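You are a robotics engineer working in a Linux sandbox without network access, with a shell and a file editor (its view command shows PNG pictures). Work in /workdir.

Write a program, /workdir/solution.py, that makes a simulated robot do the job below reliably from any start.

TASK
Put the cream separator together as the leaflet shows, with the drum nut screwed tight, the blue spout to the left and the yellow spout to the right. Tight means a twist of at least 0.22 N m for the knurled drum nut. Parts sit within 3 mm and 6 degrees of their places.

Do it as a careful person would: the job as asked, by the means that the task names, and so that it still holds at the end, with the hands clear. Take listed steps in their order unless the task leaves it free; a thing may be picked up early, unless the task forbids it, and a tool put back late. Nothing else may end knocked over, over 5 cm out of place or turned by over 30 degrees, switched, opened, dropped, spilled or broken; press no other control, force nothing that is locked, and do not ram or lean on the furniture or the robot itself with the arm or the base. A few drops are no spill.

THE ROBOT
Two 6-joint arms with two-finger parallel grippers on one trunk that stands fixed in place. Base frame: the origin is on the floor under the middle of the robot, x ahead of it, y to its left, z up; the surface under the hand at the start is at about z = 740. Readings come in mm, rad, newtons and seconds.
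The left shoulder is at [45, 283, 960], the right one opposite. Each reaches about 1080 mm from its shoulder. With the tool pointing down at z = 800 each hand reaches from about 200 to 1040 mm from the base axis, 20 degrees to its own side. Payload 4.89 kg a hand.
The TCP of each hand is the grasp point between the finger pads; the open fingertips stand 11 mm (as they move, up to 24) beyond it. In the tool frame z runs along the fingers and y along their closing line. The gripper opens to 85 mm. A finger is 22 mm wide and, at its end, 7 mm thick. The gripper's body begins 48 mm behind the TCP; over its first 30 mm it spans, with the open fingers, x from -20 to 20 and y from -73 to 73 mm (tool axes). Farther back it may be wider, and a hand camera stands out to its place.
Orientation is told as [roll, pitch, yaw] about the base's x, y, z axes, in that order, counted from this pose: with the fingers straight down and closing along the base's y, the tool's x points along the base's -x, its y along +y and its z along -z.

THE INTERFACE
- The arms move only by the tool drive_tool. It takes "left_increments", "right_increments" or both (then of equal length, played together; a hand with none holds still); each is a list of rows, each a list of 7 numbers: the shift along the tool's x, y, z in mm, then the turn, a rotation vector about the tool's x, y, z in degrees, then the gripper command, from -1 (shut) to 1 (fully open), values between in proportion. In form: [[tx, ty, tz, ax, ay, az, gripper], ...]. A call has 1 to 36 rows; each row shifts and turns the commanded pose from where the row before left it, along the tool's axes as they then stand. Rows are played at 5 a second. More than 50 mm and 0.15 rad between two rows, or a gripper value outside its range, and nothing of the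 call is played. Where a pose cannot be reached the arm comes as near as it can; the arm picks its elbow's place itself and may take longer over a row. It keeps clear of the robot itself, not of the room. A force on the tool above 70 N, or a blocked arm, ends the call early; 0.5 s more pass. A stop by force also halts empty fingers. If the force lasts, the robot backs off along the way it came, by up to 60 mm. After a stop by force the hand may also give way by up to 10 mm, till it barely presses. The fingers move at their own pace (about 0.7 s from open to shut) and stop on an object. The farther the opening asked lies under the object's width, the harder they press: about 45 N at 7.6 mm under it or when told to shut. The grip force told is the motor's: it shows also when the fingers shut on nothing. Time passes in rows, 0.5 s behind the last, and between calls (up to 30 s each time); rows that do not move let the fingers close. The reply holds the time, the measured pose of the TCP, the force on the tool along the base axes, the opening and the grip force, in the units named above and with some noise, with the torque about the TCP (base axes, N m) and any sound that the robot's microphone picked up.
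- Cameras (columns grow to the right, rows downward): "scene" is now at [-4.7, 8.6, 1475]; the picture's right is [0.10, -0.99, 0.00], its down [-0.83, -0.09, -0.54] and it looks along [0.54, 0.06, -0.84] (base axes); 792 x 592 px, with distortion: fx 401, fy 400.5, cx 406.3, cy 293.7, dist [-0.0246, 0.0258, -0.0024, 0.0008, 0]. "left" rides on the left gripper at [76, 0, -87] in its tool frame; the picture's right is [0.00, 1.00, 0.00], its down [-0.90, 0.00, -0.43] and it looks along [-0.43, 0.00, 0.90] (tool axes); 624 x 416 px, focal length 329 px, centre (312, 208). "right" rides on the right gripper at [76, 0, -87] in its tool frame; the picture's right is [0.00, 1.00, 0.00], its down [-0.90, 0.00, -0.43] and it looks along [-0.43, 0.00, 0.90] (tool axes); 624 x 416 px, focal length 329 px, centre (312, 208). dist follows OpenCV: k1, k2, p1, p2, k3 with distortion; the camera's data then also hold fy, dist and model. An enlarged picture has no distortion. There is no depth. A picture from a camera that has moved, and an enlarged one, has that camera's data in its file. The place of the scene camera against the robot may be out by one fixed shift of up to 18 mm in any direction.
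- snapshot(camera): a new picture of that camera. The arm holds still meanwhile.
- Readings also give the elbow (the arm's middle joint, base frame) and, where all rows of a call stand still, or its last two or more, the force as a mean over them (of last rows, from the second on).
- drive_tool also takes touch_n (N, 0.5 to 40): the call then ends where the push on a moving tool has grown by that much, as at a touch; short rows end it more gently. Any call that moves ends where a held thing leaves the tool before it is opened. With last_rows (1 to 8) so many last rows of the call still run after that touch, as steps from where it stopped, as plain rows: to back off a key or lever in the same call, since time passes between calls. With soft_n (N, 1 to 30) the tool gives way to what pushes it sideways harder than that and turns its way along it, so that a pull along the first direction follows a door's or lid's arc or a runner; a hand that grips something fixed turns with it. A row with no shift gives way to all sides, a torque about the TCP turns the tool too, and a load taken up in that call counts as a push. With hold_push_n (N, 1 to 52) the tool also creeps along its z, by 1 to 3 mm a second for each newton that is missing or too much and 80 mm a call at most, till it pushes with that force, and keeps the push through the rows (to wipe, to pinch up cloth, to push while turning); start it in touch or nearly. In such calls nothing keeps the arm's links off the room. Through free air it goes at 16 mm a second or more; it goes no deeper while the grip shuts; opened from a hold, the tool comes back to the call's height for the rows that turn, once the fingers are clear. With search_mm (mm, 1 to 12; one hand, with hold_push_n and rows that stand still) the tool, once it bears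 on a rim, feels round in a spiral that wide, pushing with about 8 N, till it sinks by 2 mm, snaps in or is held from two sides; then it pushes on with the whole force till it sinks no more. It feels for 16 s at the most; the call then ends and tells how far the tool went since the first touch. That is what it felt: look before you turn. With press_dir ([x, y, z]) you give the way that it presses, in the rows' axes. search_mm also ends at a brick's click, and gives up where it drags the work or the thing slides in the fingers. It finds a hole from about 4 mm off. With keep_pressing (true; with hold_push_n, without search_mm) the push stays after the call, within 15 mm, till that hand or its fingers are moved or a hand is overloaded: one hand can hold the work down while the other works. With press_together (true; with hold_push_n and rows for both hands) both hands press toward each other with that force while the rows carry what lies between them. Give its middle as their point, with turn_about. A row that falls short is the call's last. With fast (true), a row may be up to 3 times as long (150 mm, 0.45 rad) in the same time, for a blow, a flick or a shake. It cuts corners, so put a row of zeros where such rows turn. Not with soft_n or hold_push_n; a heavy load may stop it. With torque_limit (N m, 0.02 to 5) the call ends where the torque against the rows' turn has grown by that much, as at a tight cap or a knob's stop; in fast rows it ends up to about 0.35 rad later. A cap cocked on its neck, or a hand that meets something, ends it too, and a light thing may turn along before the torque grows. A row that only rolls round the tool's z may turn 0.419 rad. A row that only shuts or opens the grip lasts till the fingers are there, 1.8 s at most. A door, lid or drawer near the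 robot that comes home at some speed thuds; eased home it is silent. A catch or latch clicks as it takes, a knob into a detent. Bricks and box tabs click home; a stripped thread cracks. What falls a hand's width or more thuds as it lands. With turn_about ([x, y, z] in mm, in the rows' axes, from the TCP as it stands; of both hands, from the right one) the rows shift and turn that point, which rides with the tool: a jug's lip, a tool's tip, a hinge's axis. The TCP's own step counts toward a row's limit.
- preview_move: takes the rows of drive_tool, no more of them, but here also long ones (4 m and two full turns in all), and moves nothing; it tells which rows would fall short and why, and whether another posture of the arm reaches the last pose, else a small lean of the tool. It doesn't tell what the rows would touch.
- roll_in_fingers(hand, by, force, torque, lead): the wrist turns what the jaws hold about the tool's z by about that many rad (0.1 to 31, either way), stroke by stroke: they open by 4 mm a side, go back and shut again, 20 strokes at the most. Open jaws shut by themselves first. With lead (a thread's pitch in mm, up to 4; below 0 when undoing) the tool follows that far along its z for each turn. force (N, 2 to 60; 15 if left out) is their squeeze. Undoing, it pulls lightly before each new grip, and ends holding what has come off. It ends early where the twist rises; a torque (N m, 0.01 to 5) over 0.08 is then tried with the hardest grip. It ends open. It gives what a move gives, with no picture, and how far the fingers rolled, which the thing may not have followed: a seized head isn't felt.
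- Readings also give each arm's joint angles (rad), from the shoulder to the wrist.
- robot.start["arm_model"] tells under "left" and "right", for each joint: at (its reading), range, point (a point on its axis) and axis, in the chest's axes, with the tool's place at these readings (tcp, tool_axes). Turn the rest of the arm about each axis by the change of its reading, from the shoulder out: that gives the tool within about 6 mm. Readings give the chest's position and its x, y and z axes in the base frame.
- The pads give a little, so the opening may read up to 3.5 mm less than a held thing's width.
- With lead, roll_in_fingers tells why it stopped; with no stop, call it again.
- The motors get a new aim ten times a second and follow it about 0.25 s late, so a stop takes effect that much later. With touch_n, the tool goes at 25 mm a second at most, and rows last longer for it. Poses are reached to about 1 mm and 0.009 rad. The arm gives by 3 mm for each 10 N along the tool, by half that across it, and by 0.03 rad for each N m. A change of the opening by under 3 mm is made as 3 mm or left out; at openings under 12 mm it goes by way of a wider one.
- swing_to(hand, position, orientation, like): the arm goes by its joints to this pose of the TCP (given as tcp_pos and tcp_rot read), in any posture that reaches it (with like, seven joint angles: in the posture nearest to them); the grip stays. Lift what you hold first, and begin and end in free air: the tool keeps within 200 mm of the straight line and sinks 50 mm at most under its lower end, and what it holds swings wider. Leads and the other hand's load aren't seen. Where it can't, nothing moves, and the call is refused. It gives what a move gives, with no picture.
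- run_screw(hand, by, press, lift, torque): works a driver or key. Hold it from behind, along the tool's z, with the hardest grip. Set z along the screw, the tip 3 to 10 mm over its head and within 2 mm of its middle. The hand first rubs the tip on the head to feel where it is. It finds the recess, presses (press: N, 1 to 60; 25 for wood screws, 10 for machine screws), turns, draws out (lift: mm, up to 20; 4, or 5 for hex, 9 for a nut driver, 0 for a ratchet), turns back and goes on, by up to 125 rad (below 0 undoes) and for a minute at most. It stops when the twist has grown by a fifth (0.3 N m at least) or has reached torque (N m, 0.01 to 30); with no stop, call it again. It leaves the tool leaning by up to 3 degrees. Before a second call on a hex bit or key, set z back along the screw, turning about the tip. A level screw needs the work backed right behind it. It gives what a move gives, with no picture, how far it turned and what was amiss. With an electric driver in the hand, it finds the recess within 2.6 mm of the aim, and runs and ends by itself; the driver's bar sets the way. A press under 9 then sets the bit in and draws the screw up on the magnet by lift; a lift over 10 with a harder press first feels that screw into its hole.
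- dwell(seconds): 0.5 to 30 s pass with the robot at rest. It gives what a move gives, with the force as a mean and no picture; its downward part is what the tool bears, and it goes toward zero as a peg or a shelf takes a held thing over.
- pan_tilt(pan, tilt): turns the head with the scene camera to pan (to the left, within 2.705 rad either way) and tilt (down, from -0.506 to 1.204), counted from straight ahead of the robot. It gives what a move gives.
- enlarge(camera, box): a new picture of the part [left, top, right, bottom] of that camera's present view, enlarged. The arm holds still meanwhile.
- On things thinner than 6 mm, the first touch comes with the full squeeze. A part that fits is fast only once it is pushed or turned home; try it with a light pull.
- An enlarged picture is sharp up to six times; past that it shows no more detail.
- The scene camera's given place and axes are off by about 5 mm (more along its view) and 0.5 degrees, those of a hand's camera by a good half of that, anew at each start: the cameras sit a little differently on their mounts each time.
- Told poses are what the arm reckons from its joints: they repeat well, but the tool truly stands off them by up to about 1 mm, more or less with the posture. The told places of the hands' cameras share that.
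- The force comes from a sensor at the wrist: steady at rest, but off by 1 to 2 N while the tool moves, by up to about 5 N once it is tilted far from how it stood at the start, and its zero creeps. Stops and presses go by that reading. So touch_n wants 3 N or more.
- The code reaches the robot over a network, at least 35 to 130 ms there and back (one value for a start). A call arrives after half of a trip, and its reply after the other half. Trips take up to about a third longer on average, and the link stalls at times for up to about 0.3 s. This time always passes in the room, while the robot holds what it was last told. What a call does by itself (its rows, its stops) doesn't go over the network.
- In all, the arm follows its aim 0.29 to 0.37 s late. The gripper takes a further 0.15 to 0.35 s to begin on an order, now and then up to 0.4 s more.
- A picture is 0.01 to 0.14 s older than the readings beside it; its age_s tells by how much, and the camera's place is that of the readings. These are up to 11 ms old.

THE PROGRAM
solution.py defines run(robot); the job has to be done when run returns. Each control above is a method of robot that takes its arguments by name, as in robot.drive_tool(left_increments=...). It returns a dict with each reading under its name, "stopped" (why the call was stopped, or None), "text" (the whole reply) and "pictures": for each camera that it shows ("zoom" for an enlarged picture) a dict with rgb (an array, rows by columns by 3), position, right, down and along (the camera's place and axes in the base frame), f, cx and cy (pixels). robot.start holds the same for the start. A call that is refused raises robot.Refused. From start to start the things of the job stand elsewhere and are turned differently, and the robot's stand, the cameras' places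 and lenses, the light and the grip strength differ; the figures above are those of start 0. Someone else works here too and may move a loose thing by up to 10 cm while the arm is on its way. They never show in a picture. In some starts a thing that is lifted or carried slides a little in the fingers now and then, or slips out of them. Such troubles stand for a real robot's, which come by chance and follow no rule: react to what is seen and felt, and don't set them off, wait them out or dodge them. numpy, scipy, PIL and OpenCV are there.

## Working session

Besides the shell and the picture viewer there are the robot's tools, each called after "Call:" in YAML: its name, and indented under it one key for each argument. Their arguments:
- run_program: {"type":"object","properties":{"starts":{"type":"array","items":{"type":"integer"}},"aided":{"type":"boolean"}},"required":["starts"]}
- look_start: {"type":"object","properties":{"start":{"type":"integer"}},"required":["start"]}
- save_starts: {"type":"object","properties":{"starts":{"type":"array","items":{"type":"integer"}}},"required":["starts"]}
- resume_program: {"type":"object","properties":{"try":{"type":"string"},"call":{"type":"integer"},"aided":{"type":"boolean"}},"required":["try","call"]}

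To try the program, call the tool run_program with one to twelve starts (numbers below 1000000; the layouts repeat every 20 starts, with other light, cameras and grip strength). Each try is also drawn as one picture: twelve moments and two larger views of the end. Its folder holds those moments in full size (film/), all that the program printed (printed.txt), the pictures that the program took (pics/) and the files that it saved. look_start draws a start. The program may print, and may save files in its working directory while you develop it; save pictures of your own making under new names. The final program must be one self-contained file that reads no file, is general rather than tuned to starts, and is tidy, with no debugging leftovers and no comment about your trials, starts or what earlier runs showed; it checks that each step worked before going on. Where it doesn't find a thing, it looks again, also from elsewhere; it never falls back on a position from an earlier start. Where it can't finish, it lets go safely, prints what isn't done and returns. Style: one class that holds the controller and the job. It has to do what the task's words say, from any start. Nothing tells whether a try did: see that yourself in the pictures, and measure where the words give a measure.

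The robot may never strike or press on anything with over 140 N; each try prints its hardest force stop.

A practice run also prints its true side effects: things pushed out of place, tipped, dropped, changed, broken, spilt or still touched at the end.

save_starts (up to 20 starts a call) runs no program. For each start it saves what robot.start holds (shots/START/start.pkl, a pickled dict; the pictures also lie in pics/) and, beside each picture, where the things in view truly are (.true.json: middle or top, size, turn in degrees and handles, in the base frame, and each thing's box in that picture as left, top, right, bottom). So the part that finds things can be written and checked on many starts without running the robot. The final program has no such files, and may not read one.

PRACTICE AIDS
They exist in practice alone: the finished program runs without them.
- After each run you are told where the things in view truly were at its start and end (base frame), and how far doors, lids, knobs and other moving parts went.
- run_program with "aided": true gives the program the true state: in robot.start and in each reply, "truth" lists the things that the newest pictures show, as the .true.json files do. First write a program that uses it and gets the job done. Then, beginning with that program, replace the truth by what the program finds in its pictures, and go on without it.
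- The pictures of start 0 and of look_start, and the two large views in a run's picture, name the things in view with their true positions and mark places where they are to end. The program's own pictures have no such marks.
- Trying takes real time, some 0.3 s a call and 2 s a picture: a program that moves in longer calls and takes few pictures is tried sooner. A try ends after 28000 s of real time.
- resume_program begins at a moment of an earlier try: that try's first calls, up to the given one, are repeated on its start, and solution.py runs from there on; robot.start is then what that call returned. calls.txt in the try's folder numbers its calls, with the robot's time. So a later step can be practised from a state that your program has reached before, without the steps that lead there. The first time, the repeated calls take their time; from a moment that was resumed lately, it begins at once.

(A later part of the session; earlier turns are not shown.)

```bash
cd /workdir && md5sum solution.py final_048.py && ls && ls runs | tail -20 && wc -l solution.py src/*
```

```text
c908d11ff1b1e4804731954035eb25d8  solution.py
c908d11ff1b1e4804731954035eb25d8  final_048.py
__pycache__
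dev
final_036.py
final_043.py
final_048.py
pics
runs
shots
solution.py
src
src_v1
src_v2
src_v3
src_v4
src_v5
start0
t.png
t0.png
t1.png
048_start1039
048_start1040
048_start1041
048_start1042
048_start1043
049_start1044
049_start1045
049_start1046
049_start1047
049_start1048
049_start1049
049_start1050
049_start1051
050_start1045
051_start1051
052_start1051
053_start1051
054_start1051
055_start1051
056_start1051
  1749 solution.py
   177 src/a_head.py
   271 src/b_motion.py
   250 src/c_vision.py
   272 src/d_scene.py
   215 src/e_look.py
   204 src/f_plan.py
   369 src/g_job.py
  3507 total
```

```bash
cd /workdir && cat src/a_head.py src/b_motion.py
```

```text
"""Assembles a cream separator with two arms, guided by the hand cameras and by touch.

Every part is a body of revolution. Its pose is the middle of its foot (pos) and a rotation (rot)
whose z is the part's axis and whose x points along its tube, notches or lugs. Lengths are in mm,
angles in degrees.
"""
from collections import Counter
from functools import cache
from itertools import product
from types import SimpleNamespace as Record

import cv2
import numpy as np
from scipy.ndimage import (distance_transform_edt, gaussian_filter, gaussian_filter1d, label,
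                           maximum_filter)
from scipy.optimize import least_squares
from scipy.spatial.transform import Rotation

TABLE = 740.0
UP = np.array([0.0, 0.0, 1.0])
LEVEL = np.eye(3)
TOOL_DOWN = np.diag([-1.0, 1.0, -1.0])
CAMERA_PLACE = np.array([76.0, 0.0, -86.5])
CAMERA_AXES = np.array([[0, 1, 0], [-0.9026, 0, -0.4305], [-0.4305, 0, 0.9026]]).T
PICTURE = np.array([624, 416])
SHOULDER = np.array([60.0, 420.0, 960.0])
UPPER_ARM = 425
FOREARM = 392
WALL_GAP = 95
SIDE = {'left': 1, 'right': -1}
NEAR = (2, 2, 1, 0, 0, 0)
SURVEY_SHIFTS = (0, 60, -50)
# Where a hand's camera looks at the motor from: distance, yaw, tilt and offset to the side.
STANDS = [(200, -80, 5, 0), (260, 0, -25, -60), (200, 80, 5, 0), (200, 0, 15, 45),
          (200, -45, -10, 0), (200, 45, -10, 0), (300, 0, 0, 60)]

# Colours against the table's, as logarithms (brightness, red over green, blue over green),
# and how far each may stray.
COLOURS = {
    'cloth': ((0.0, 0.0, 0.0), (0.4, 0.07, 0.09)),
    'white': ((0.6, 0.07, 0.12), (0.22, 0.12, 0.15)),
    'dark': ((-0.8, 0.05, 0.12), (0.35, 0.15, 0.2)),
    'steel': ((0.1, 0.08, 0.05), (0.6, 0.16, 0.25)),
    'blue': ((-0.55, -0.45, 0.55), (0.4, 0.2, 0.2)),
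    'yellow': ((-0.2, 0.3, -1.1), (0.45, 0.15, 0.4)),
    'brass': ((0.2, 0.25, -0.6), (0.5, 0.2, 0.5)),
    'orange': ((0.1, 0.65, -0.5), (0.4, 0.2, 0.3)),
    'red': ((0.0, 0.8, -0.05), (0.4, 0.2, 0.2)),
    'green': ((-0.6, -0.6, -0.2), (0.4, 0.17, 0.17)),
}

# body: the outline of the half section as (radius, height). rings: its edges that a picture shows.
# tints: rings of known colour. bar: (radius, height, half width) along the tube, lugs or notches.
# rests: the heights over the table at which it may lie. plain: how well its rings match in a good
# picture. The most distinct parts come first.
PARTS = {
    'motor': Record(
        body=[(0, 0), (77, 0), (77, 22), (63.7, 72), (63.7, 104), (61.3, 104), (61.3, 66),
              (48.7, 66), (48.7, 74), (0, 74)],
        rings=[(63.5, 104), (61.3, 104), (48.5, 74)], tints=[(30, 74, 'dark')],
        bar=[(43, 80, 3.3), (44.5, 80, 3.3), (46, 80, 3.3)], rests=[0], plain=0.85),
    'bowl': Record(
        body=[(0, 0), (25, 0), (25, 7), (65, 22), (85, 50), (91, 82), (87.5, 82), (82, 50),
              (63, 25), (25, 10), (10.7, 10), (10.7, 26.5), (8.6, 26.5), (8.6, 3), (0, 3)],
        rings=[(91.1, 82), (87.6, 82), (10.8, 26.5), (8.5, 26.5)], tints=[(63, 25, 'steel')],
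        bar=[], rests=[0], plain=0.85),
    'blue spout': Record(
        body=[(0, 0), (61, 0), (63.7, 6), (63.7, 52), (61.4, 52), (61.4, 30), (45, 35),
              (26.7, 74), (24.1, 74), (24.1, 5), (0, 5)],
        rings=[(63.5, 52), (61.4, 52), (26.8, 74), (24.2, 74)], tints=[(36, 54, 'blue')],
        bar=[(85, 35.5, 8.6), (100, 33, 7.9), (113, 31, 7.3)], rests=[0], plain=0.85),
    'yellow spout': Record(
        body=[(0, 0), (61, 0), (63.7, 6), (63.7, 32), (61.4, 32), (61.4, 10), (45, 15),
              (26.7, 46), (24.1, 46), (24.1, 5), (0, 5)],
        rings=[(63.5, 32), (61.4, 32), (26.8, 46), (24.2, 46)], tints=[(36, 31, 'yellow')],
        bar=[(85, 16.5, 8.6), (100, 14, 7.9), (113, 12, 7.3)], rests=[0], plain=0.85),
    'chamber': Record(
        body=[(58.5, 0), (60.5, 0), (60.5, 6), (64, 6), (64, 8.5), (28.7, 30.7), (28.7, 62),
              (26.7, 62), (26.7, 33), (0, 33), (0, 28), (27, 28), (58.5, 8)],
        rings=[(63.9, 7.5), (28.7, 62), (26.6, 62)], tints=[(46, 19.5, 'white')],
        bar=[], rests=[0], plain=0.85),
    'base': Record(
        body=[(0, 0), (46.8, 0), (46.8, 8), (32, 8), (32, 11), (15, 11), (15, 29.5), (11.8, 29.5),
              (11.8, 105), (10.3, 105.5), (10.3, 117.5), (9.2, 119), (0, 119)],
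        rings=[(46.8, 8), (31.9, 11), (9.3, 119), (6.9, 119)], tints=[(40, 8, 'steel')],
        bar=[(43, 8, 4.2), (44.3, 8, 4.2), (45.6, 8, 4.2)], rests=[0], plain=0.75),
    'hood': Record(
        body=[(37, 0), (38.7, 0), (38.7, 51), (17, 80), (17, 91), (15.8, 92), (12.3, 92),
              (12.3, 80), (37, 50)],
        rings=[(15.9, 92), (12.3, 92), (38.6, 51), (38.7, 0.5)], tints=[(28, 66, 'steel')],
        bar=[], rests=[0], plain=0.65),
    'seal': Record(
        body=[(33.7, 0), (37.7, 0), (38.5, 1), (38.5, 5), (37.7, 6), (33.7, 6), (32.8, 5),
              (32.8, 1)],
        rings=[(38.5, 5), (32.8, 5), (38.5, 1), (32.8, 1), (37.7, 6), (33.7, 6)],
        tints=[(35.7, 6, 'red')], bar=[], rests=[16, 0], plain=0.75),
    'float': Record(
        body=[(0, 0), (20, 0), (22, 2), (22, 12.4), (19.8, 14), (6.5, 14), (6.5, 23), (5.6, 24),
              (0, 24)],
        rings=[(21.8, 12), (21.8, 2), (19.8, 14), (5.5, 24)], tints=[(15, 14, 'orange')],
        bar=[], rests=[0], plain=0.85),
    'parting disc': Record(
        body=[(30, 0), (31, 0), (15.4, 21), (15.4, 30), (12.3, 30), (12.3, 21)],
        rings=[(15.4, 30), (12.3, 30), (30.8, 0.3)], tints=[(23, 11, 'green')],
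        bar=[], rests=[0], plain=0.85),
    'disc': Record(
        body=[(28, 0), (29.3, 0), (15.4, 19), (15.4, 27), (12.3, 27), (12.3, 19)],
        rings=[(15.4, 27), (12.3, 27), (28.9, 0.3)], tints=[(22, 10.5, 'steel')],
        bar=[], rests=[0], plain=0.85),
    'nut': Record(
        body=[(11.4, 0), (17.9, 0), (18.5, 1), (18.5, 13), (17.9, 14), (11.4, 14)],
        rings=[(17.9, 14), (11.4, 14), (18.5, 0.7), (11.4, 0)], tints=[(15, 14, 'brass')],
        bar=[], rests=[0], plain=0.85),
    'stopper': Record(
        body=[(0, 1), (5.5, 1), (7, 3), (7, 17), (10, 17), (10, 19.5), (4.9, 23.5), (4.9, 80),
              (9, 80), (10.8, 82), (10.8, 97.5), (9, 99.5), (0, 99.5)],
        rings=[(10.8, 97.5), (10.8, 82), (10, 19.5), (7, 3)],
        tints=[(6, 100, 'dark'), (8, 22.5, 'dark')], bar=[], rests=[6], plain=0.55),
}

# The usual grip. height: of the fingertips over the part's foot. wall: the radius of the wall that
# is pinched, or 0 for a grip across the axis. tilts: of the tool. width, opening, release: the
# fingers' gap on the part, before and after.
# For a part that is hemmed in or has fallen over: other grips as (wall, height, width), and leans
# at which it may be left on the table: first those from which it rights itself, then its side.
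GRIPS = {
    'base': Record(height=84, wall=0, tilts=[0], width=24, opening=46, release=42,
                   others=[(0, 45, 24), (0, 70, 24)], leans=[0, 15, 30]),
    'seal': Record(height=0.6, wall=35.6, tilts=[-50], width=5.5, opening=17, release=13,
                   others=[(35.6, 4, 5.5), (34.7, 6, 7)], leans=[0, 15, 30, 45]),
    'disc': Record(height=20.5, wall=0, tilts=[0], width=30.5, opening=48, release=42,
                   others=[(0, 23.5, 30.5), (0, 0.5, 58)], leans=[0, 15, 30, 45, 117]),
    'parting disc': Record(height=22.5, wall=0, tilts=[0], width=30.5, opening=48, release=42,
                           others=[(0, 26, 30.5), (0, 0.5, 61.5)], leans=[0, 15, 30, 45, 117]),
    'hood': Record(height=82.5, wall=0, tilts=[0], width=34, opening=52, release=46,
                   others=[(0, 87, 34), (0, 40, 77)], leans=[0, 15, 25, 90]),
    'nut': Record(height=2, wall=0, tilts=[0], width=37.4, opening=54, release=54,
                  others=[(0, 7, 37.4)], leans=[0, 15, 30, 45, 90]),
    'blue spout': Record(height=41, wall=62.5, tilts=[0], width=4, opening=17, release=14,
                         others=[(62.5, 46, 4), (62.5, 10, 4)], leans=[0, 15, 30, 45]),
    'yellow spout': Record(height=21, wall=62.5, tilts=[0], width=4, opening=17, release=14,
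                           others=[(62.5, 26, 4), (60, 2, 4)], leans=[0, 15, 30, 45, 60]),
    'chamber': Record(height=42, wall=0, tilts=[0, -15, 15], width=57.5, opening=74, release=70,
                      others=[(0, 50, 57.5)], leans=[0, 15, 30, 45, 123]),
    'float': Record(height=16, wall=0, tilts=[0, -12, 12], width=12.8, opening=28, release=17,
                    others=[(0, 20, 12.8), (0, 7, 44)], leans=[0, 15, 30, 45, 90]),
    'bowl': Record(height=14, wall=0, tilts=[0], width=21, opening=38, release=34,
                   others=[(0, 21, 21), (88.5, 74, 4)], leans=[0, 15]),
    'stopper': Record(height=80, wall=0, tilts=[0], width=22, opening=42, release=38,
                      others=[(0, 90, 22), (0, 62, 9.8), (0, 42, 9.8)], leans=[0, 90]),
}

# In the finished separator. height: of the part's foot over the table. on: the part that centres
# it. shows: the least evidence in a picture that it is there. lean: the most when it is seated.
SEATS = {
    'base': Record(height=74, on='motor', shows=0.6, lean=1.5),
    'seal': Record(height=82, on='base', shows=0.28, lean=1.6),
    'disc': Record(height=86.5, on='base', shows=0.5, lean=3.0),
    'parting disc': Record(height=135, on='base', shows=0.14, lean=3.0),
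    'hood': Record(height=88, on='base', shows=0.75, lean=2.0),
    'nut': Record(height=180, on='base', shows=0.5, lean=3.5),
    'blue spout': Record(height=98, on='motor', shows=0.35, lean=1.1),
    'yellow spout': Record(height=144, on='motor', shows=0.4, lean=1.1),
    'chamber': Record(height=170, on='motor', shows=0.35, lean=1.8),
    'float': Record(height=201, on='chamber', shows=0.24, lean=3.5),
    'bowl': Record(height=224, on='motor', shows=0.6, lean=1.8),
    'stopper': Record(height=233, on='bowl', shows=0.8, lean=3.5),
}
DISC_PITCH = 8.0
NUT_TRAVEL = 6.0
NUT_TORQUE = 0.35
TIME_ALLOWED = 3000
ORDER = ['base', 'seal'] + ['disc'] * 6 + ['parting disc', 'hood', 'nut', 'blue spout',
                                           'yellow spout', 'chamber', 'float', 'bowl', 'stopper']


class SeparatorJob:
    def __init__(self, robot):
        self.robot = robot
        self.state = robot.start
        self.aim = {hand: self.pose(hand) for hand in SIDE}
        self.opening = {hand: 85.0 for hand in SIDE}
        self.offsets = {hand: np.zeros(6) for hand in SIDE}
        self.axis = {hand: np.zeros(2) for hand in SIDE}
        self.cloth = {}
        self.edges_of_table = None
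        self.leaflet = None
        self.board = []
        self.loose = []
        self.stack = []
        self.mistaken = []
        self.missed = []
        self.keep_out = (np.zeros(2), 0)
        self.hand = None
        self.hold = None
        self.load = None
        self.tight = False

    # ------------------------------------------------------------------ moving

    def call(self, control, **arguments):
        try:
            reply = getattr(self.robot, control)(**arguments)
        except self.robot.Refused as error:
            raise RuntimeError(f'{control} was refused ({error})') from error
        if 'left_tcp_pos' in reply:
            self.state = reply
        return reply

    def pose(self, hand):
        rot = Rotation.from_euler('xyz', self.state[hand + '_tcp_rot']).as_matrix() @ TOOL_DOWN
        return np.array(self.state[hand + '_tcp_pos'], float), rot

    @staticmethod
    def yaw(rot):
        return np.degrees(np.arctan2(-rot[0, 1], rot[1, 1]))

    def path(self, start, goals, pace):
        """Poses at most a row apart through the goals; the wrist never turns through the back."""
        poses = []
        for goal in goals:
            yaws = self.yaw(start[1]), self.yaw(goal[1])
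            first, last = self.turn('z', -yaws[0]) @ start[1], self.turn('z', -yaws[1]) @ goal[1]
            swing = Rotation.from_matrix(first.T @ last).as_rotvec()
            angle = np.radians(abs(yaws[1] - yaws[0])) + np.linalg.norm(swing)
            count = int(np.ceil(max(np.linalg.norm(goal[0] - start[0]) / pace, angle / 0.145, 0.5)))
            for share in np.arange(1, count + 1) / count:
                rot = self.turn('z', np.interp(share, (0, 1), yaws)) @ first
                poses.append((start[0] + share * (goal[0] - start[0]),
                              rot @ Rotation.from_rotvec(share * swing).as_matrix()))
            start = goal
        return poses

    def rows(self, hand, start, poses):
        rows = []
        for pos, rot in poses:
            spin = np.degrees(Rotation.from_matrix(start[1].T @ rot).as_rotvec())
            row = np.r_[(pos - start[0]) @ start[1], spin, self.opening[hand] / 42.5 - 1]
            rows.append(row.tolist())
            start = pos, rot
        return rows

    def drive(self, paths, **options):
        """Plays poses for one or both hands. Tells why it stopped early, or None."""
        length = max(map(len, paths.values()))
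        paths = {hand: poses + poses[-1:] * (length - len(poses)) for hand, poses in paths.items()}
        for first in range(0, length, 36):
            pieces = {hand: poses[first:first + 36] for hand, poses in paths.items()}
            rows = {hand + '_increments': self.rows(hand, self.aim[hand], poses)
                    for hand, poses in pieces.items()}
            stopped = self.call('drive_tool', **rows, **options)['stopped']
            for hand, poses in pieces.items():
                self.aim[hand] = self.pose(hand) if stopped or 'soft_n' in options else poses[-1]
            if stopped:
                return stopped
        return None

    def move(self, goals, pace=45):
        """Moves hands through free air: goals holds a list of poses for each."""
        paths = {hand: self.path(self.aim[hand], poses, pace) + poses[-1:]
                 for hand, poses in goals.items()}
        stopped = self.drive(paths)
        if stopped:
            raise RuntimeError(stopped)
        for hand in goals:
            # The aim is known only by reckoning, so it is drawn toward the readings.
            (aim, aim_rot), (pos, rot) = self.aim[hand], self.pose(hand)
            if np.linalg.norm(pos - aim) > 8:
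                self.aim[hand] = pos, rot
                raise RuntimeError(f'the {hand} arm fell short')
            error = Rotation.from_matrix(rot @ aim_rot.T).as_rotvec()
            self.aim[hand] = (aim + 0.4 * (pos - aim),
                              Rotation.from_rotvec(0.4 * error).as_matrix() @ aim_rot)

    def feel(self, hand, pos, rot, gentle=0.0, **options):
        """Moves until it gets there or touches something; the last stretch (mm) goes gently."""
        way = pos - self.aim[hand][0]
        near = pos - way * min(gentle / max(np.linalg.norm(way), 1e-6), 1), rot
        poses = self.path(self.aim[hand], [near], 5) + self.path(near, [(pos, rot)], 2)
        return self.drive({hand: poses}, touch_n=6, **options)

    def grip(self, hand, opening):
        self.opening[hand] = opening
        self.drive({hand: [self.aim[hand]]})
        return self.state[hand + '_width']

    def reachable(self, hand, goals):
        start, poses = self.aim[hand], []
        for goal in goals:
            leg = self.path(start, [goal], 60)
            poses += leg[::-1][::6][::-1]
            start = goal
        rows = self.rows(hand, self.aim[hand], poses)
        return 'every row is in reach' in self.call('preview_move', **{hand + '_increments': rows})

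    # ------------------------------------------------------------------ keeping clear

    @cache
    def hand_balls(self, opening):
        """The gripper and its camera as balls (x, y, z, radius) in the tool frame."""
        balls = [(0, 0, -88, 40), (0, 0, -150, 44), (0, 0, -242, 60), (60, 0, -105, 15),
                 (85, 0, -97, 20), (-48, 0, -102, 24)]
        for box in self.finger_boxes(opening):
            radius = np.diff(box).min() / 2
            lines = [np.linspace(low + radius, high - radius, round((high - low) / radius / 1.4))
                     for low, high in box]
            finger = [(*p, radius) for p in product(*lines)] + [(*p, 0) for p in product(*box)]
            balls += [(x, side * y, z, r) for x, y, z, r in finger for side in (1, -1)]
        return np.array(balls)

    @cache
    def part_balls(self, name):
        """A part's surface as balls in its own frame."""
        body = np.array(PARTS[name].body)
        outline = np.vstack([np.linspace(a, b, int(np.linalg.norm(b - a) / 15) + 1, endpoint=False)
                             for a, b in zip(body, np.roll(body, -1, 0))])
        points = np.vstack([self.circle(r, z, np.linspace(0, 360, 4 * int(r / 9 + 2) + 1))
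                            for r, z in outline])
        tube = [(r, 0, z, half) for r, z, half in PARTS[name].bar if 'spout' in name]
        return np.vstack([np.c_[points, np.zeros(len(points))], *tube])

    @staticmethod
    def placed(balls, pos, rot):
        return np.c_[pos + balls[:, :3] @ rot.T, balls[:, 3]]

    def surface(self, thing):
        return self.placed(self.part_balls(thing.name), thing.pos, thing.rot)

    @staticmethod
    def arm(hand, pos, rot):
        """The wrist and forearm as balls, and how far (mm) the arm is from its limits of reach."""
        side, wrist = SIDE[hand], pos - 242 * rot[:, 2]
        shoulder = SHOULDER * [1, side, 1]
        out = (wrist - shoulder)[:2]
        bearing = np.arctan2(out[1], out[0]) + side * np.arcsin(134 / max(np.hypot(*out), 135))
        across = np.array([-np.sin(bearing), np.cos(bearing), 0])
        inward = np.cross(across, rot[:, 2])
        joint = wrist + 100 * inward / np.linalg.norm(inward)
        heel = joint + 127 * side * across
        span = np.linalg.norm(heel - shoulder)
        bend = np.arccos(np.clip((FOREARM ** 2 + span ** 2 - UPPER_ARM ** 2) / (2 * FOREARM * span),
                                 -1, 1))
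        forearm = Rotation.from_rotvec(bend * across).apply((shoulder - heel) / span)
        balls = [(*joint, 60), (*heel, 60)] + [(*heel + up * forearm, 45) for up in (100, 190)]
        return np.array(balls), min(span - 155, UPPER_ARM + FOREARM - span - 5)

    def sweep(self, hand, poses, opening, held=None):
        """The balls of a hand, its arm and what it holds at each pose."""
        own = self.hand_balls(round(opening))
        if held is not None:
            own = np.vstack([own, self.surface(held)])
        return np.array([np.vstack([self.placed(own, *pose), self.arm(hand, *pose)[0]])
                         for pose in poses])

    def distance(self, thing, points):
        """How far points are from a part."""
        local = (points - thing.pos) @ thing.rot
        gaps = self.outside(thing.name, local)
        if 'spout' in thing.name:
            radii, heights, _ = np.transpose(PARTS[thing.name].bar)
            along = np.clip(local[..., 0], 60, 115)
            tube = np.stack([along, 0 * along, np.interp(along, radii, heights)], -1)
            gaps = np.minimum(gaps, np.linalg.norm(local - tube, axis=-1) - 9)
        return gaps

    def gaps(self, balls, things, board=True):
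        """For each set of balls the least gap to the things, the leaflet and the drying board."""
        points = balls[..., :3]
        x, y, z = np.moveaxis(points - TABLE * UP, -1, 0)
        gaps = [np.full(x.shape, 500.0)] + [self.distance(thing, points) for thing in things]
        if self.leaflet:
            front, right, left = self.leaflet
            face = 0.96 * (front - 10 - x) + 0.27 * z
            gaps.append(np.max([face, right - y, y - left, z - 270], 0))
        if board:
            gaps += [np.maximum(np.hypot(x - u, y - v) - 52, z - 18) for u, v in self.board]
        return (np.min(gaps, 0) - balls[..., 3]).min(-1)

    @staticmethod
    def over_table(balls):
        return (balls[..., 2] - balls[..., 3]).min(-1) - TABLE

    def clearance(self, hand, poses, opening, things, board=True):
        """The least gap of a hand at these poses to things, walls and the limits of its reach.

        Only the fingers may come close to the table.
        """
        balls = self.sweep(hand, poses, opening)
        if self.over_table(balls).min() < 0.3:
            return -1
        x, y, _, radius = balls.T
        _, back, right, left = self.edges_of_table
        walls = np.min([back + 20 - x, y - right + WALL_GAP, left + WALL_GAP - y], 0) - radius
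        return min(self.gaps(balls, things, board).min(), walls.min(),
                   self.over_table(balls[balls[..., 3] > 12]),
                   *(self.arm(hand, *pose)[1] for pose in poses))

    @staticmethod
    def carried(held, pose):
        """Where a part that is held (its pose in the tool frame) is at a pose of the tool."""
        return Record(name=held.name, pos=pose[0] + pose[1] @ held.pos, rot=pose[1] @ held.rot)

    @staticmethod
    def in_tool(thing, pose):
        pos, rot = pose
        return Record(name=thing.name, pos=(thing.pos - pos) @ rot, rot=rot.T @ thing.rot)

    def route(self, hand, goal):
        """A way over everything to a pose; a part is carried no higher than it has to be."""
        start, held = self.aim[hand], self.load if hand == self.hand else None
        level = (min if held else max)(start[0][2], goal[0][2])
        ends = [(np.r_[pos[:2], level], rot) for pos, rot in (start, goal)]
        poses = ends[:1] + self.path(ends[0], ends[1:], 30)
        opening = self.state[hand + '_width']
        balls = self.sweep(hand, poses, opening if held else max(opening, self.opening[hand]), held)
        rises = np.zeros(len(poses))
        for _ in range(40):
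            raised = balls + rises[:, None, None] * [0, 0, 1, 0]
            gaps = np.minimum(self.gaps(raised, self.stack + self.loose), self.over_table(raised))
            if gaps.min() > 14:
                break
            rises = self.hill(np.maximum(rises, maximum_filter((rises + 10) * (gaps <= 14), 3)))
        rises[[0, -1]] = np.maximum(rises[[0, -1]], [start[0][2] - level, goal[0][2] - level])
        rises = self.hill(rises)
        corners = np.r_[True, np.diff(rises, 2) != 0, True]
        return [(pos + rise * UP, rot) for (pos, rot), rise, corner in zip(poses, rises, corners)
                if corner] + [goal]

    @staticmethod
    def hill(heights):
        """A profile with its dips filled."""
        highest = np.maximum.accumulate
        return np.minimum(highest(heights), highest(heights[::-1])[::-1])

    def travel(self, hand, pos, rot, opening=None):
        if opening is not None:
            self.opening[hand] = opening
        self.move({hand: self.route(hand, (pos, rot))}, 35 if self.load else 45)

    def park(self, hand):
        pos = np.array([430.0, 370 * SIDE[hand], 1100])
        if np.linalg.norm(self.aim[hand][0] - pos) > 20:
            self.travel(hand, pos, self.tool(), 85)

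    def use(self, hand):
        """Takes the other hand out of the way."""
        self.park('right' if hand == 'left' else 'left')
        self.hand = hand
```

```bash
cd /workdir && cat src/f_plan.py
```

```text
    # ------------------------------------------------------------------ planning

    def seats(self, name):
        """The poses in which a part may end up in the separator."""
        support = next(thing for thing in self.stack if thing.name == SEATS[name].on)
        pos = np.r_[self.axis[self.hand] + 0.6 * support.off, TABLE + SEATS[name].height]
        if name == 'disc':
            pos[2] += DISC_PITCH * sum(thing.name == name for thing in self.stack)
        facing = self.heading(self.stack[0].rot)
        headings = {'base': [facing, facing + 180], 'blue spout': [facing / 2 + 135],
                    'yellow spout': [facing / 2 - 45]}.get(name, range(0, 360, 15))
        return [Record(name=name, pos=pos, rot=self.turn('z', heading)) for heading in headings]

    def off_axis(self, thing):
        return np.linalg.norm((thing.pos - self.stack[0].pos)[:2])

    def astray(self, thing):
        """Whether a part sits about upright on the separator."""
        return self.off_axis(thing) < 15 and self.lean(thing.rot) < 25

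    def usual_holds(self, name):
        """The grips in which a part is seated. A hold is the part's pose in the tool frame."""
        grip, holds = GRIPS[name], []
        for tilt, side in product(grip.tilts, (1, -1) if grip.wall else (0,)):
            rot = self.tool(0, tilt)
            corner = -11 * np.sign(tilt) * rot[:, 0] * (1 if grip.wall else UP)
            pos = [0, side * grip.wall, grip.height] + corner - self.tip(grip.width) * rot[:, 2]
            holds.append(Record(name=name, pos=-pos @ rot, rot=rot.T, tilt=tilt, side=side,
                                width=grip.width, opening=grip.opening, release=grip.release,
                                entry=(self.size(name)[1] - grip.height + 9) * rot[2],
                                usual=True, cost=abs(tilt) / 6))
        return holds

    @cache
    def other_holds(self, name):
        """Grips from all sides, wherever the fingers fit round the part."""
        holds = []
        for (wall, height, width), tilt, off, depth, side in product(
                GRIPS[name].others, range(-180, 180, 15), (0, -7, 7), (11, 5), (1, -1)):
            rot, opening = self.tool(0, tilt), min(width + 16, 85)
            pos = [0, side * wall, height] - rot @ [off, 0, self.tip(width) - depth]
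            hold = Record(name=name, pos=-pos @ rot, rot=rot.T, tilt=tilt, width=width,
                          side=side * np.sign(wall), opening=opening, release=opening,
                          entry=np.array([0, 0, -45.0]), usual=False,
                          cost=2 + abs(off) / 7 + (11 - depth) / 6)
            hands = [self.hand_balls(round(gap)) - [0, 0, back, 0] for gap, back in
                     ((width + 5, 0), (opening, 0), (opening, 15), (opening, 30), (opening, 45))]
            gaps = ((self.distance(hold, balls[:, :3]) - balls[:, 3]).min() for balls in hands)
            if (wall or side > 0) and all(gap > 0.5 for gap in gaps):
                holds.append(hold)
        return holds

    def landing(self, hold):
        """The least lean at which a hold can leave its part on the table, and the tool's tilt."""
        for lean, sense in product(GRIPS[hold.name].leans, (1, -1)):
            tilt = self.wrap(hold.tilt - lean * sense * (np.sign(hold.tilt) or 1))
            if -80 <= tilt <= 50:
                part = self.carried(hold, (TABLE * UP, self.tool(0, tilt)))
                body = self.part_balls(hold.name)
                sink = self.over_table(self.placed(body[body[:, 3] == 0], part.pos, part.rot))
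                balls = np.vstack([self.placed(self.hand_balls(round(gap)), (TABLE - sink) * UP,
                                               self.tool(0, tilt))
                                   for gap in (hold.width, hold.opening)])
                if self.over_table(balls) > 0.3 and self.over_table(balls[balls[:, 3] > 12]) > 7:
                    return lean, tilt
        return None

    @staticmethod
    def holding_at(held, thing):
        """The tool's pose that brings a held part to a pose."""
        rot = thing.rot @ held.rot.T
        return thing.pos - rot @ held.pos, rot

    def ways(self, thing, holds):
        """All ways to take a part in these holds, the plainest first."""
        axis, ways = thing.rot[:, 2], []
        frame = (self.turn('z', np.degrees(np.arctan2(axis[1], axis[0])))
                 @ self.turn('y', self.lean(thing.rot)))
        away = np.r_[(thing.pos - self.stack[0].pos)[:2], 0]
        away /= max(np.linalg.norm(away), 1)
        for spin in range(0, 360, 15):
            turned = frame @ self.turn('z', spin)
            for hold in holds:
                rot = turned @ hold.rot.T
                lean, wall = self.lean(rot @ TOOL_DOWN), hold.side * rot[:, 1]
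                on_tube = 'spout' in thing.name and wall @ thing.rot[:, 0] > 0.88
                # A seal that lies askew is pinched on its high side, where nothing is under it.
                slope = np.hypot(*axis[:2]) if thing.name == 'seal' else 0
                low = slope > 0.08 and wall[2] < 0.65 * slope
                if lean > 65 or abs(self.yaw(rot)) > 136 or on_tube or low:
                    continue
                cost = hold.cost + abs(self.yaw(rot)) / 60 + (lean / 25) ** 2 + 6 * abs(rot[2, 1])
                cost += 10 * sum(np.trace(rot.T @ missed) > 2.8 for missed in self.missed)
                cost -= 200 * wall[2] if slope else 0
                ways += [Record(hold=hold, rot=rot, out=away * out, cost=cost + out / 15, room={})
                         for out in ((0, 25, 55) if hold.usual else (0,))]
        return sorted(ways, key=lambda way: way.cost)

    def approach(self, thing, way):
        """The tool's poses from the close look down to the grasp."""
        axis = way.rot @ way.hold.rot[:, 2]
        rot = Rotation.from_rotvec(np.cross(axis, thing.rot[:, 2])).as_matrix() @ way.rot
        pos = thing.pos - rot @ way.hold.pos
        over = pos + rot @ way.hold.entry
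        hover = over + way.out + 12 * UP - (65 if way.hold.usual else 35) * rot[:, 2]
        return [(hover, rot), (over + way.out, rot), (over, rot), (pos, rot)]

    @staticmethod
    def escape(grasp, way, rise):
        pos, rot = grasp
        return [(pos + step, rot) for step in (8 * UP, 8 * UP + way.out, rise * UP + way.out)]

    def room(self, hand, thing, way):
        """The least gap to anything else while a part is taken in this way."""
        hold, poses = way.hold, self.approach(thing, way)
        others = [other for other in self.loose if other is not thing]
        others += [] if hold.usual and self.astray(thing) else self.stack
        # The drying board is avoided unless the part may lie on it or be propped up by it.
        board = self.bottom(thing) < TABLE + 3 and not 5 < self.lean(thing.rot) < 45
        gap = self.clearance(hand, poses[-1:], hold.width, others, board)
        if gap > 0:
            down = self.path(poses[0], poses, 20)
            gap = min(gap, self.clearance(hand, down, hold.opening, others, board))
        if gap > 0:
            up = poses[-1:] + self.path(poses[-1], self.escape(poses[-1], way, 150), 12)
            lifted = self.gaps(self.sweep(hand, up, hold.width, self.in_tool(thing, poses[-1])),
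                               others, board)
            # A part that lies against another one may stay that close to it.
            gap = gap if lifted.min() > lifted[0] - 2 else min(gap, lifted.min() + 3)
        return gap

    def onto_seat(self, hand, held, hold, yaw):
        """The handiest pose of the tool that seats a held part, or None."""
        poses = [self.holding_at(held, seat) for seat in self.seats(held.name)]
        others = [thing for thing in self.loose if not self.astray(thing)]
        others += [] if hold.usual else self.stack
        for pose in sorted(poses, key=lambda pose: abs(self.yaw(pose[1]) - yaw / 2)):
            if abs(self.yaw(pose[1])) < 140 and self.clearance(hand, [pose], 50, others) > 5:
                return pose
        return None

    def onto_table(self, hand, held, hold, yaw):
        """A pose of the tool that leaves a held part on a free spot of the table, or None."""
        front, _, right, left = self.edges_of_table
        spots = np.array([(x, y, TABLE + 10, 0) for x in np.arange(front + 110, 660, 20)
                          for y in np.arange(right + 150, left - 150, 20)])
        crowded, radius = self.keep_out
        spots = spots[np.linalg.norm(spots[:, :2] - crowded, axis=1) >= radius]
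        others = self.stack + self.loose
        free = self.gaps(spots[:, None], others) - max(self.size(held.name))
        merit = (np.minimum(free, 55) - 0.04 * abs(spots[:, 1] - 260 * SIDE[hand])
                 - 0.08 * abs(spots[:, 0] - 470))
        yaws = sorted(range(-135, 136, 15), key=lambda option: abs(option - yaw))
        for spot, option in product(spots[np.argsort(-merit)[:45:3], :3], yaws):
            rot = self.tool(option, self.landing(hold)[1])
            part = self.carried(held, (spot, rot))
            pos = 2 * spot - self.middle(part)
            pos[2] = spot[2] + TABLE - self.bottom(part)
            out = pos + rot @ hold.entry
            poses = [(p, rot) for p in (pos, pos + 60 * UP, out, out - 65 * hold.usual * rot[:, 2])]
            loaded = self.sweep(hand, poses[:2], hold.width, held)
            if (self.clearance(hand, poses, hold.opening, others) > 6
                    and self.gaps(loaded, others).min() > 8):
                return pos, rot
        return None

    def plan(self, thing, holds, onto):
        """Chooses a way to take a part so that it gets onto its target, and frees a hand for it."""
        divide = 40 - 90 * SIDE.get(self.hand, 0)
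        hands = sorted(SIDE, key=lambda hand: SIDE[hand] * (divide - thing.pos[1]))
        ways, tries = self.ways(thing, holds), 0
        for margin, hand, way in product((14, 7, 2), hands, ways):
            if hand not in way.room:
                way.room[hand] = self.room(hand, thing, way)
            if way.room[hand] < margin:
                continue
            way.room[hand], tries = -1, tries + 1
            poses = self.approach(thing, way)
            release = onto(hand, self.in_tool(thing, poses[-1]), way.hold, self.yaw(way.rot))
            if release is not None:
                self.use(hand)
                high = [(pos + 130 * UP, rot) for pos, rot in (poses[-1], release)]
                if self.reachable(hand, high[:1] + poses + high + [release]):
                    return way
            if tries > 80:
                break
        return None

    def plan_seating(self, thing):
        """A way to take a part straight to its seat, or None."""
        holds = self.usual_holds(thing.name) if self.lean(thing.rot) < 25 else []
        if thing.name == 'stopper':
            holds += [hold for hold in self.other_holds('stopper') if abs(hold.tilt) <= 60]
        return self.plan(thing, holds, self.onto_seat)

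    def plan_shift(self, thing, gain):
        """A way to move a part to a free spot that takes at least gain off its lean, or None."""
        holds = []
        for hold in self.usual_holds(thing.name) + self.other_holds(thing.name):
            landing = self.landing(hold)
            if landing and landing[0] < max(self.lean(thing.rot) - gain, 1):
                extra = min(landing[0], 70) / 8 + (landing[1] / 40) ** 2
                holds.append(Record(**{**vars(hold), 'cost': hold.cost + extra}))
        return self.plan(thing, holds, self.onto_table)
```

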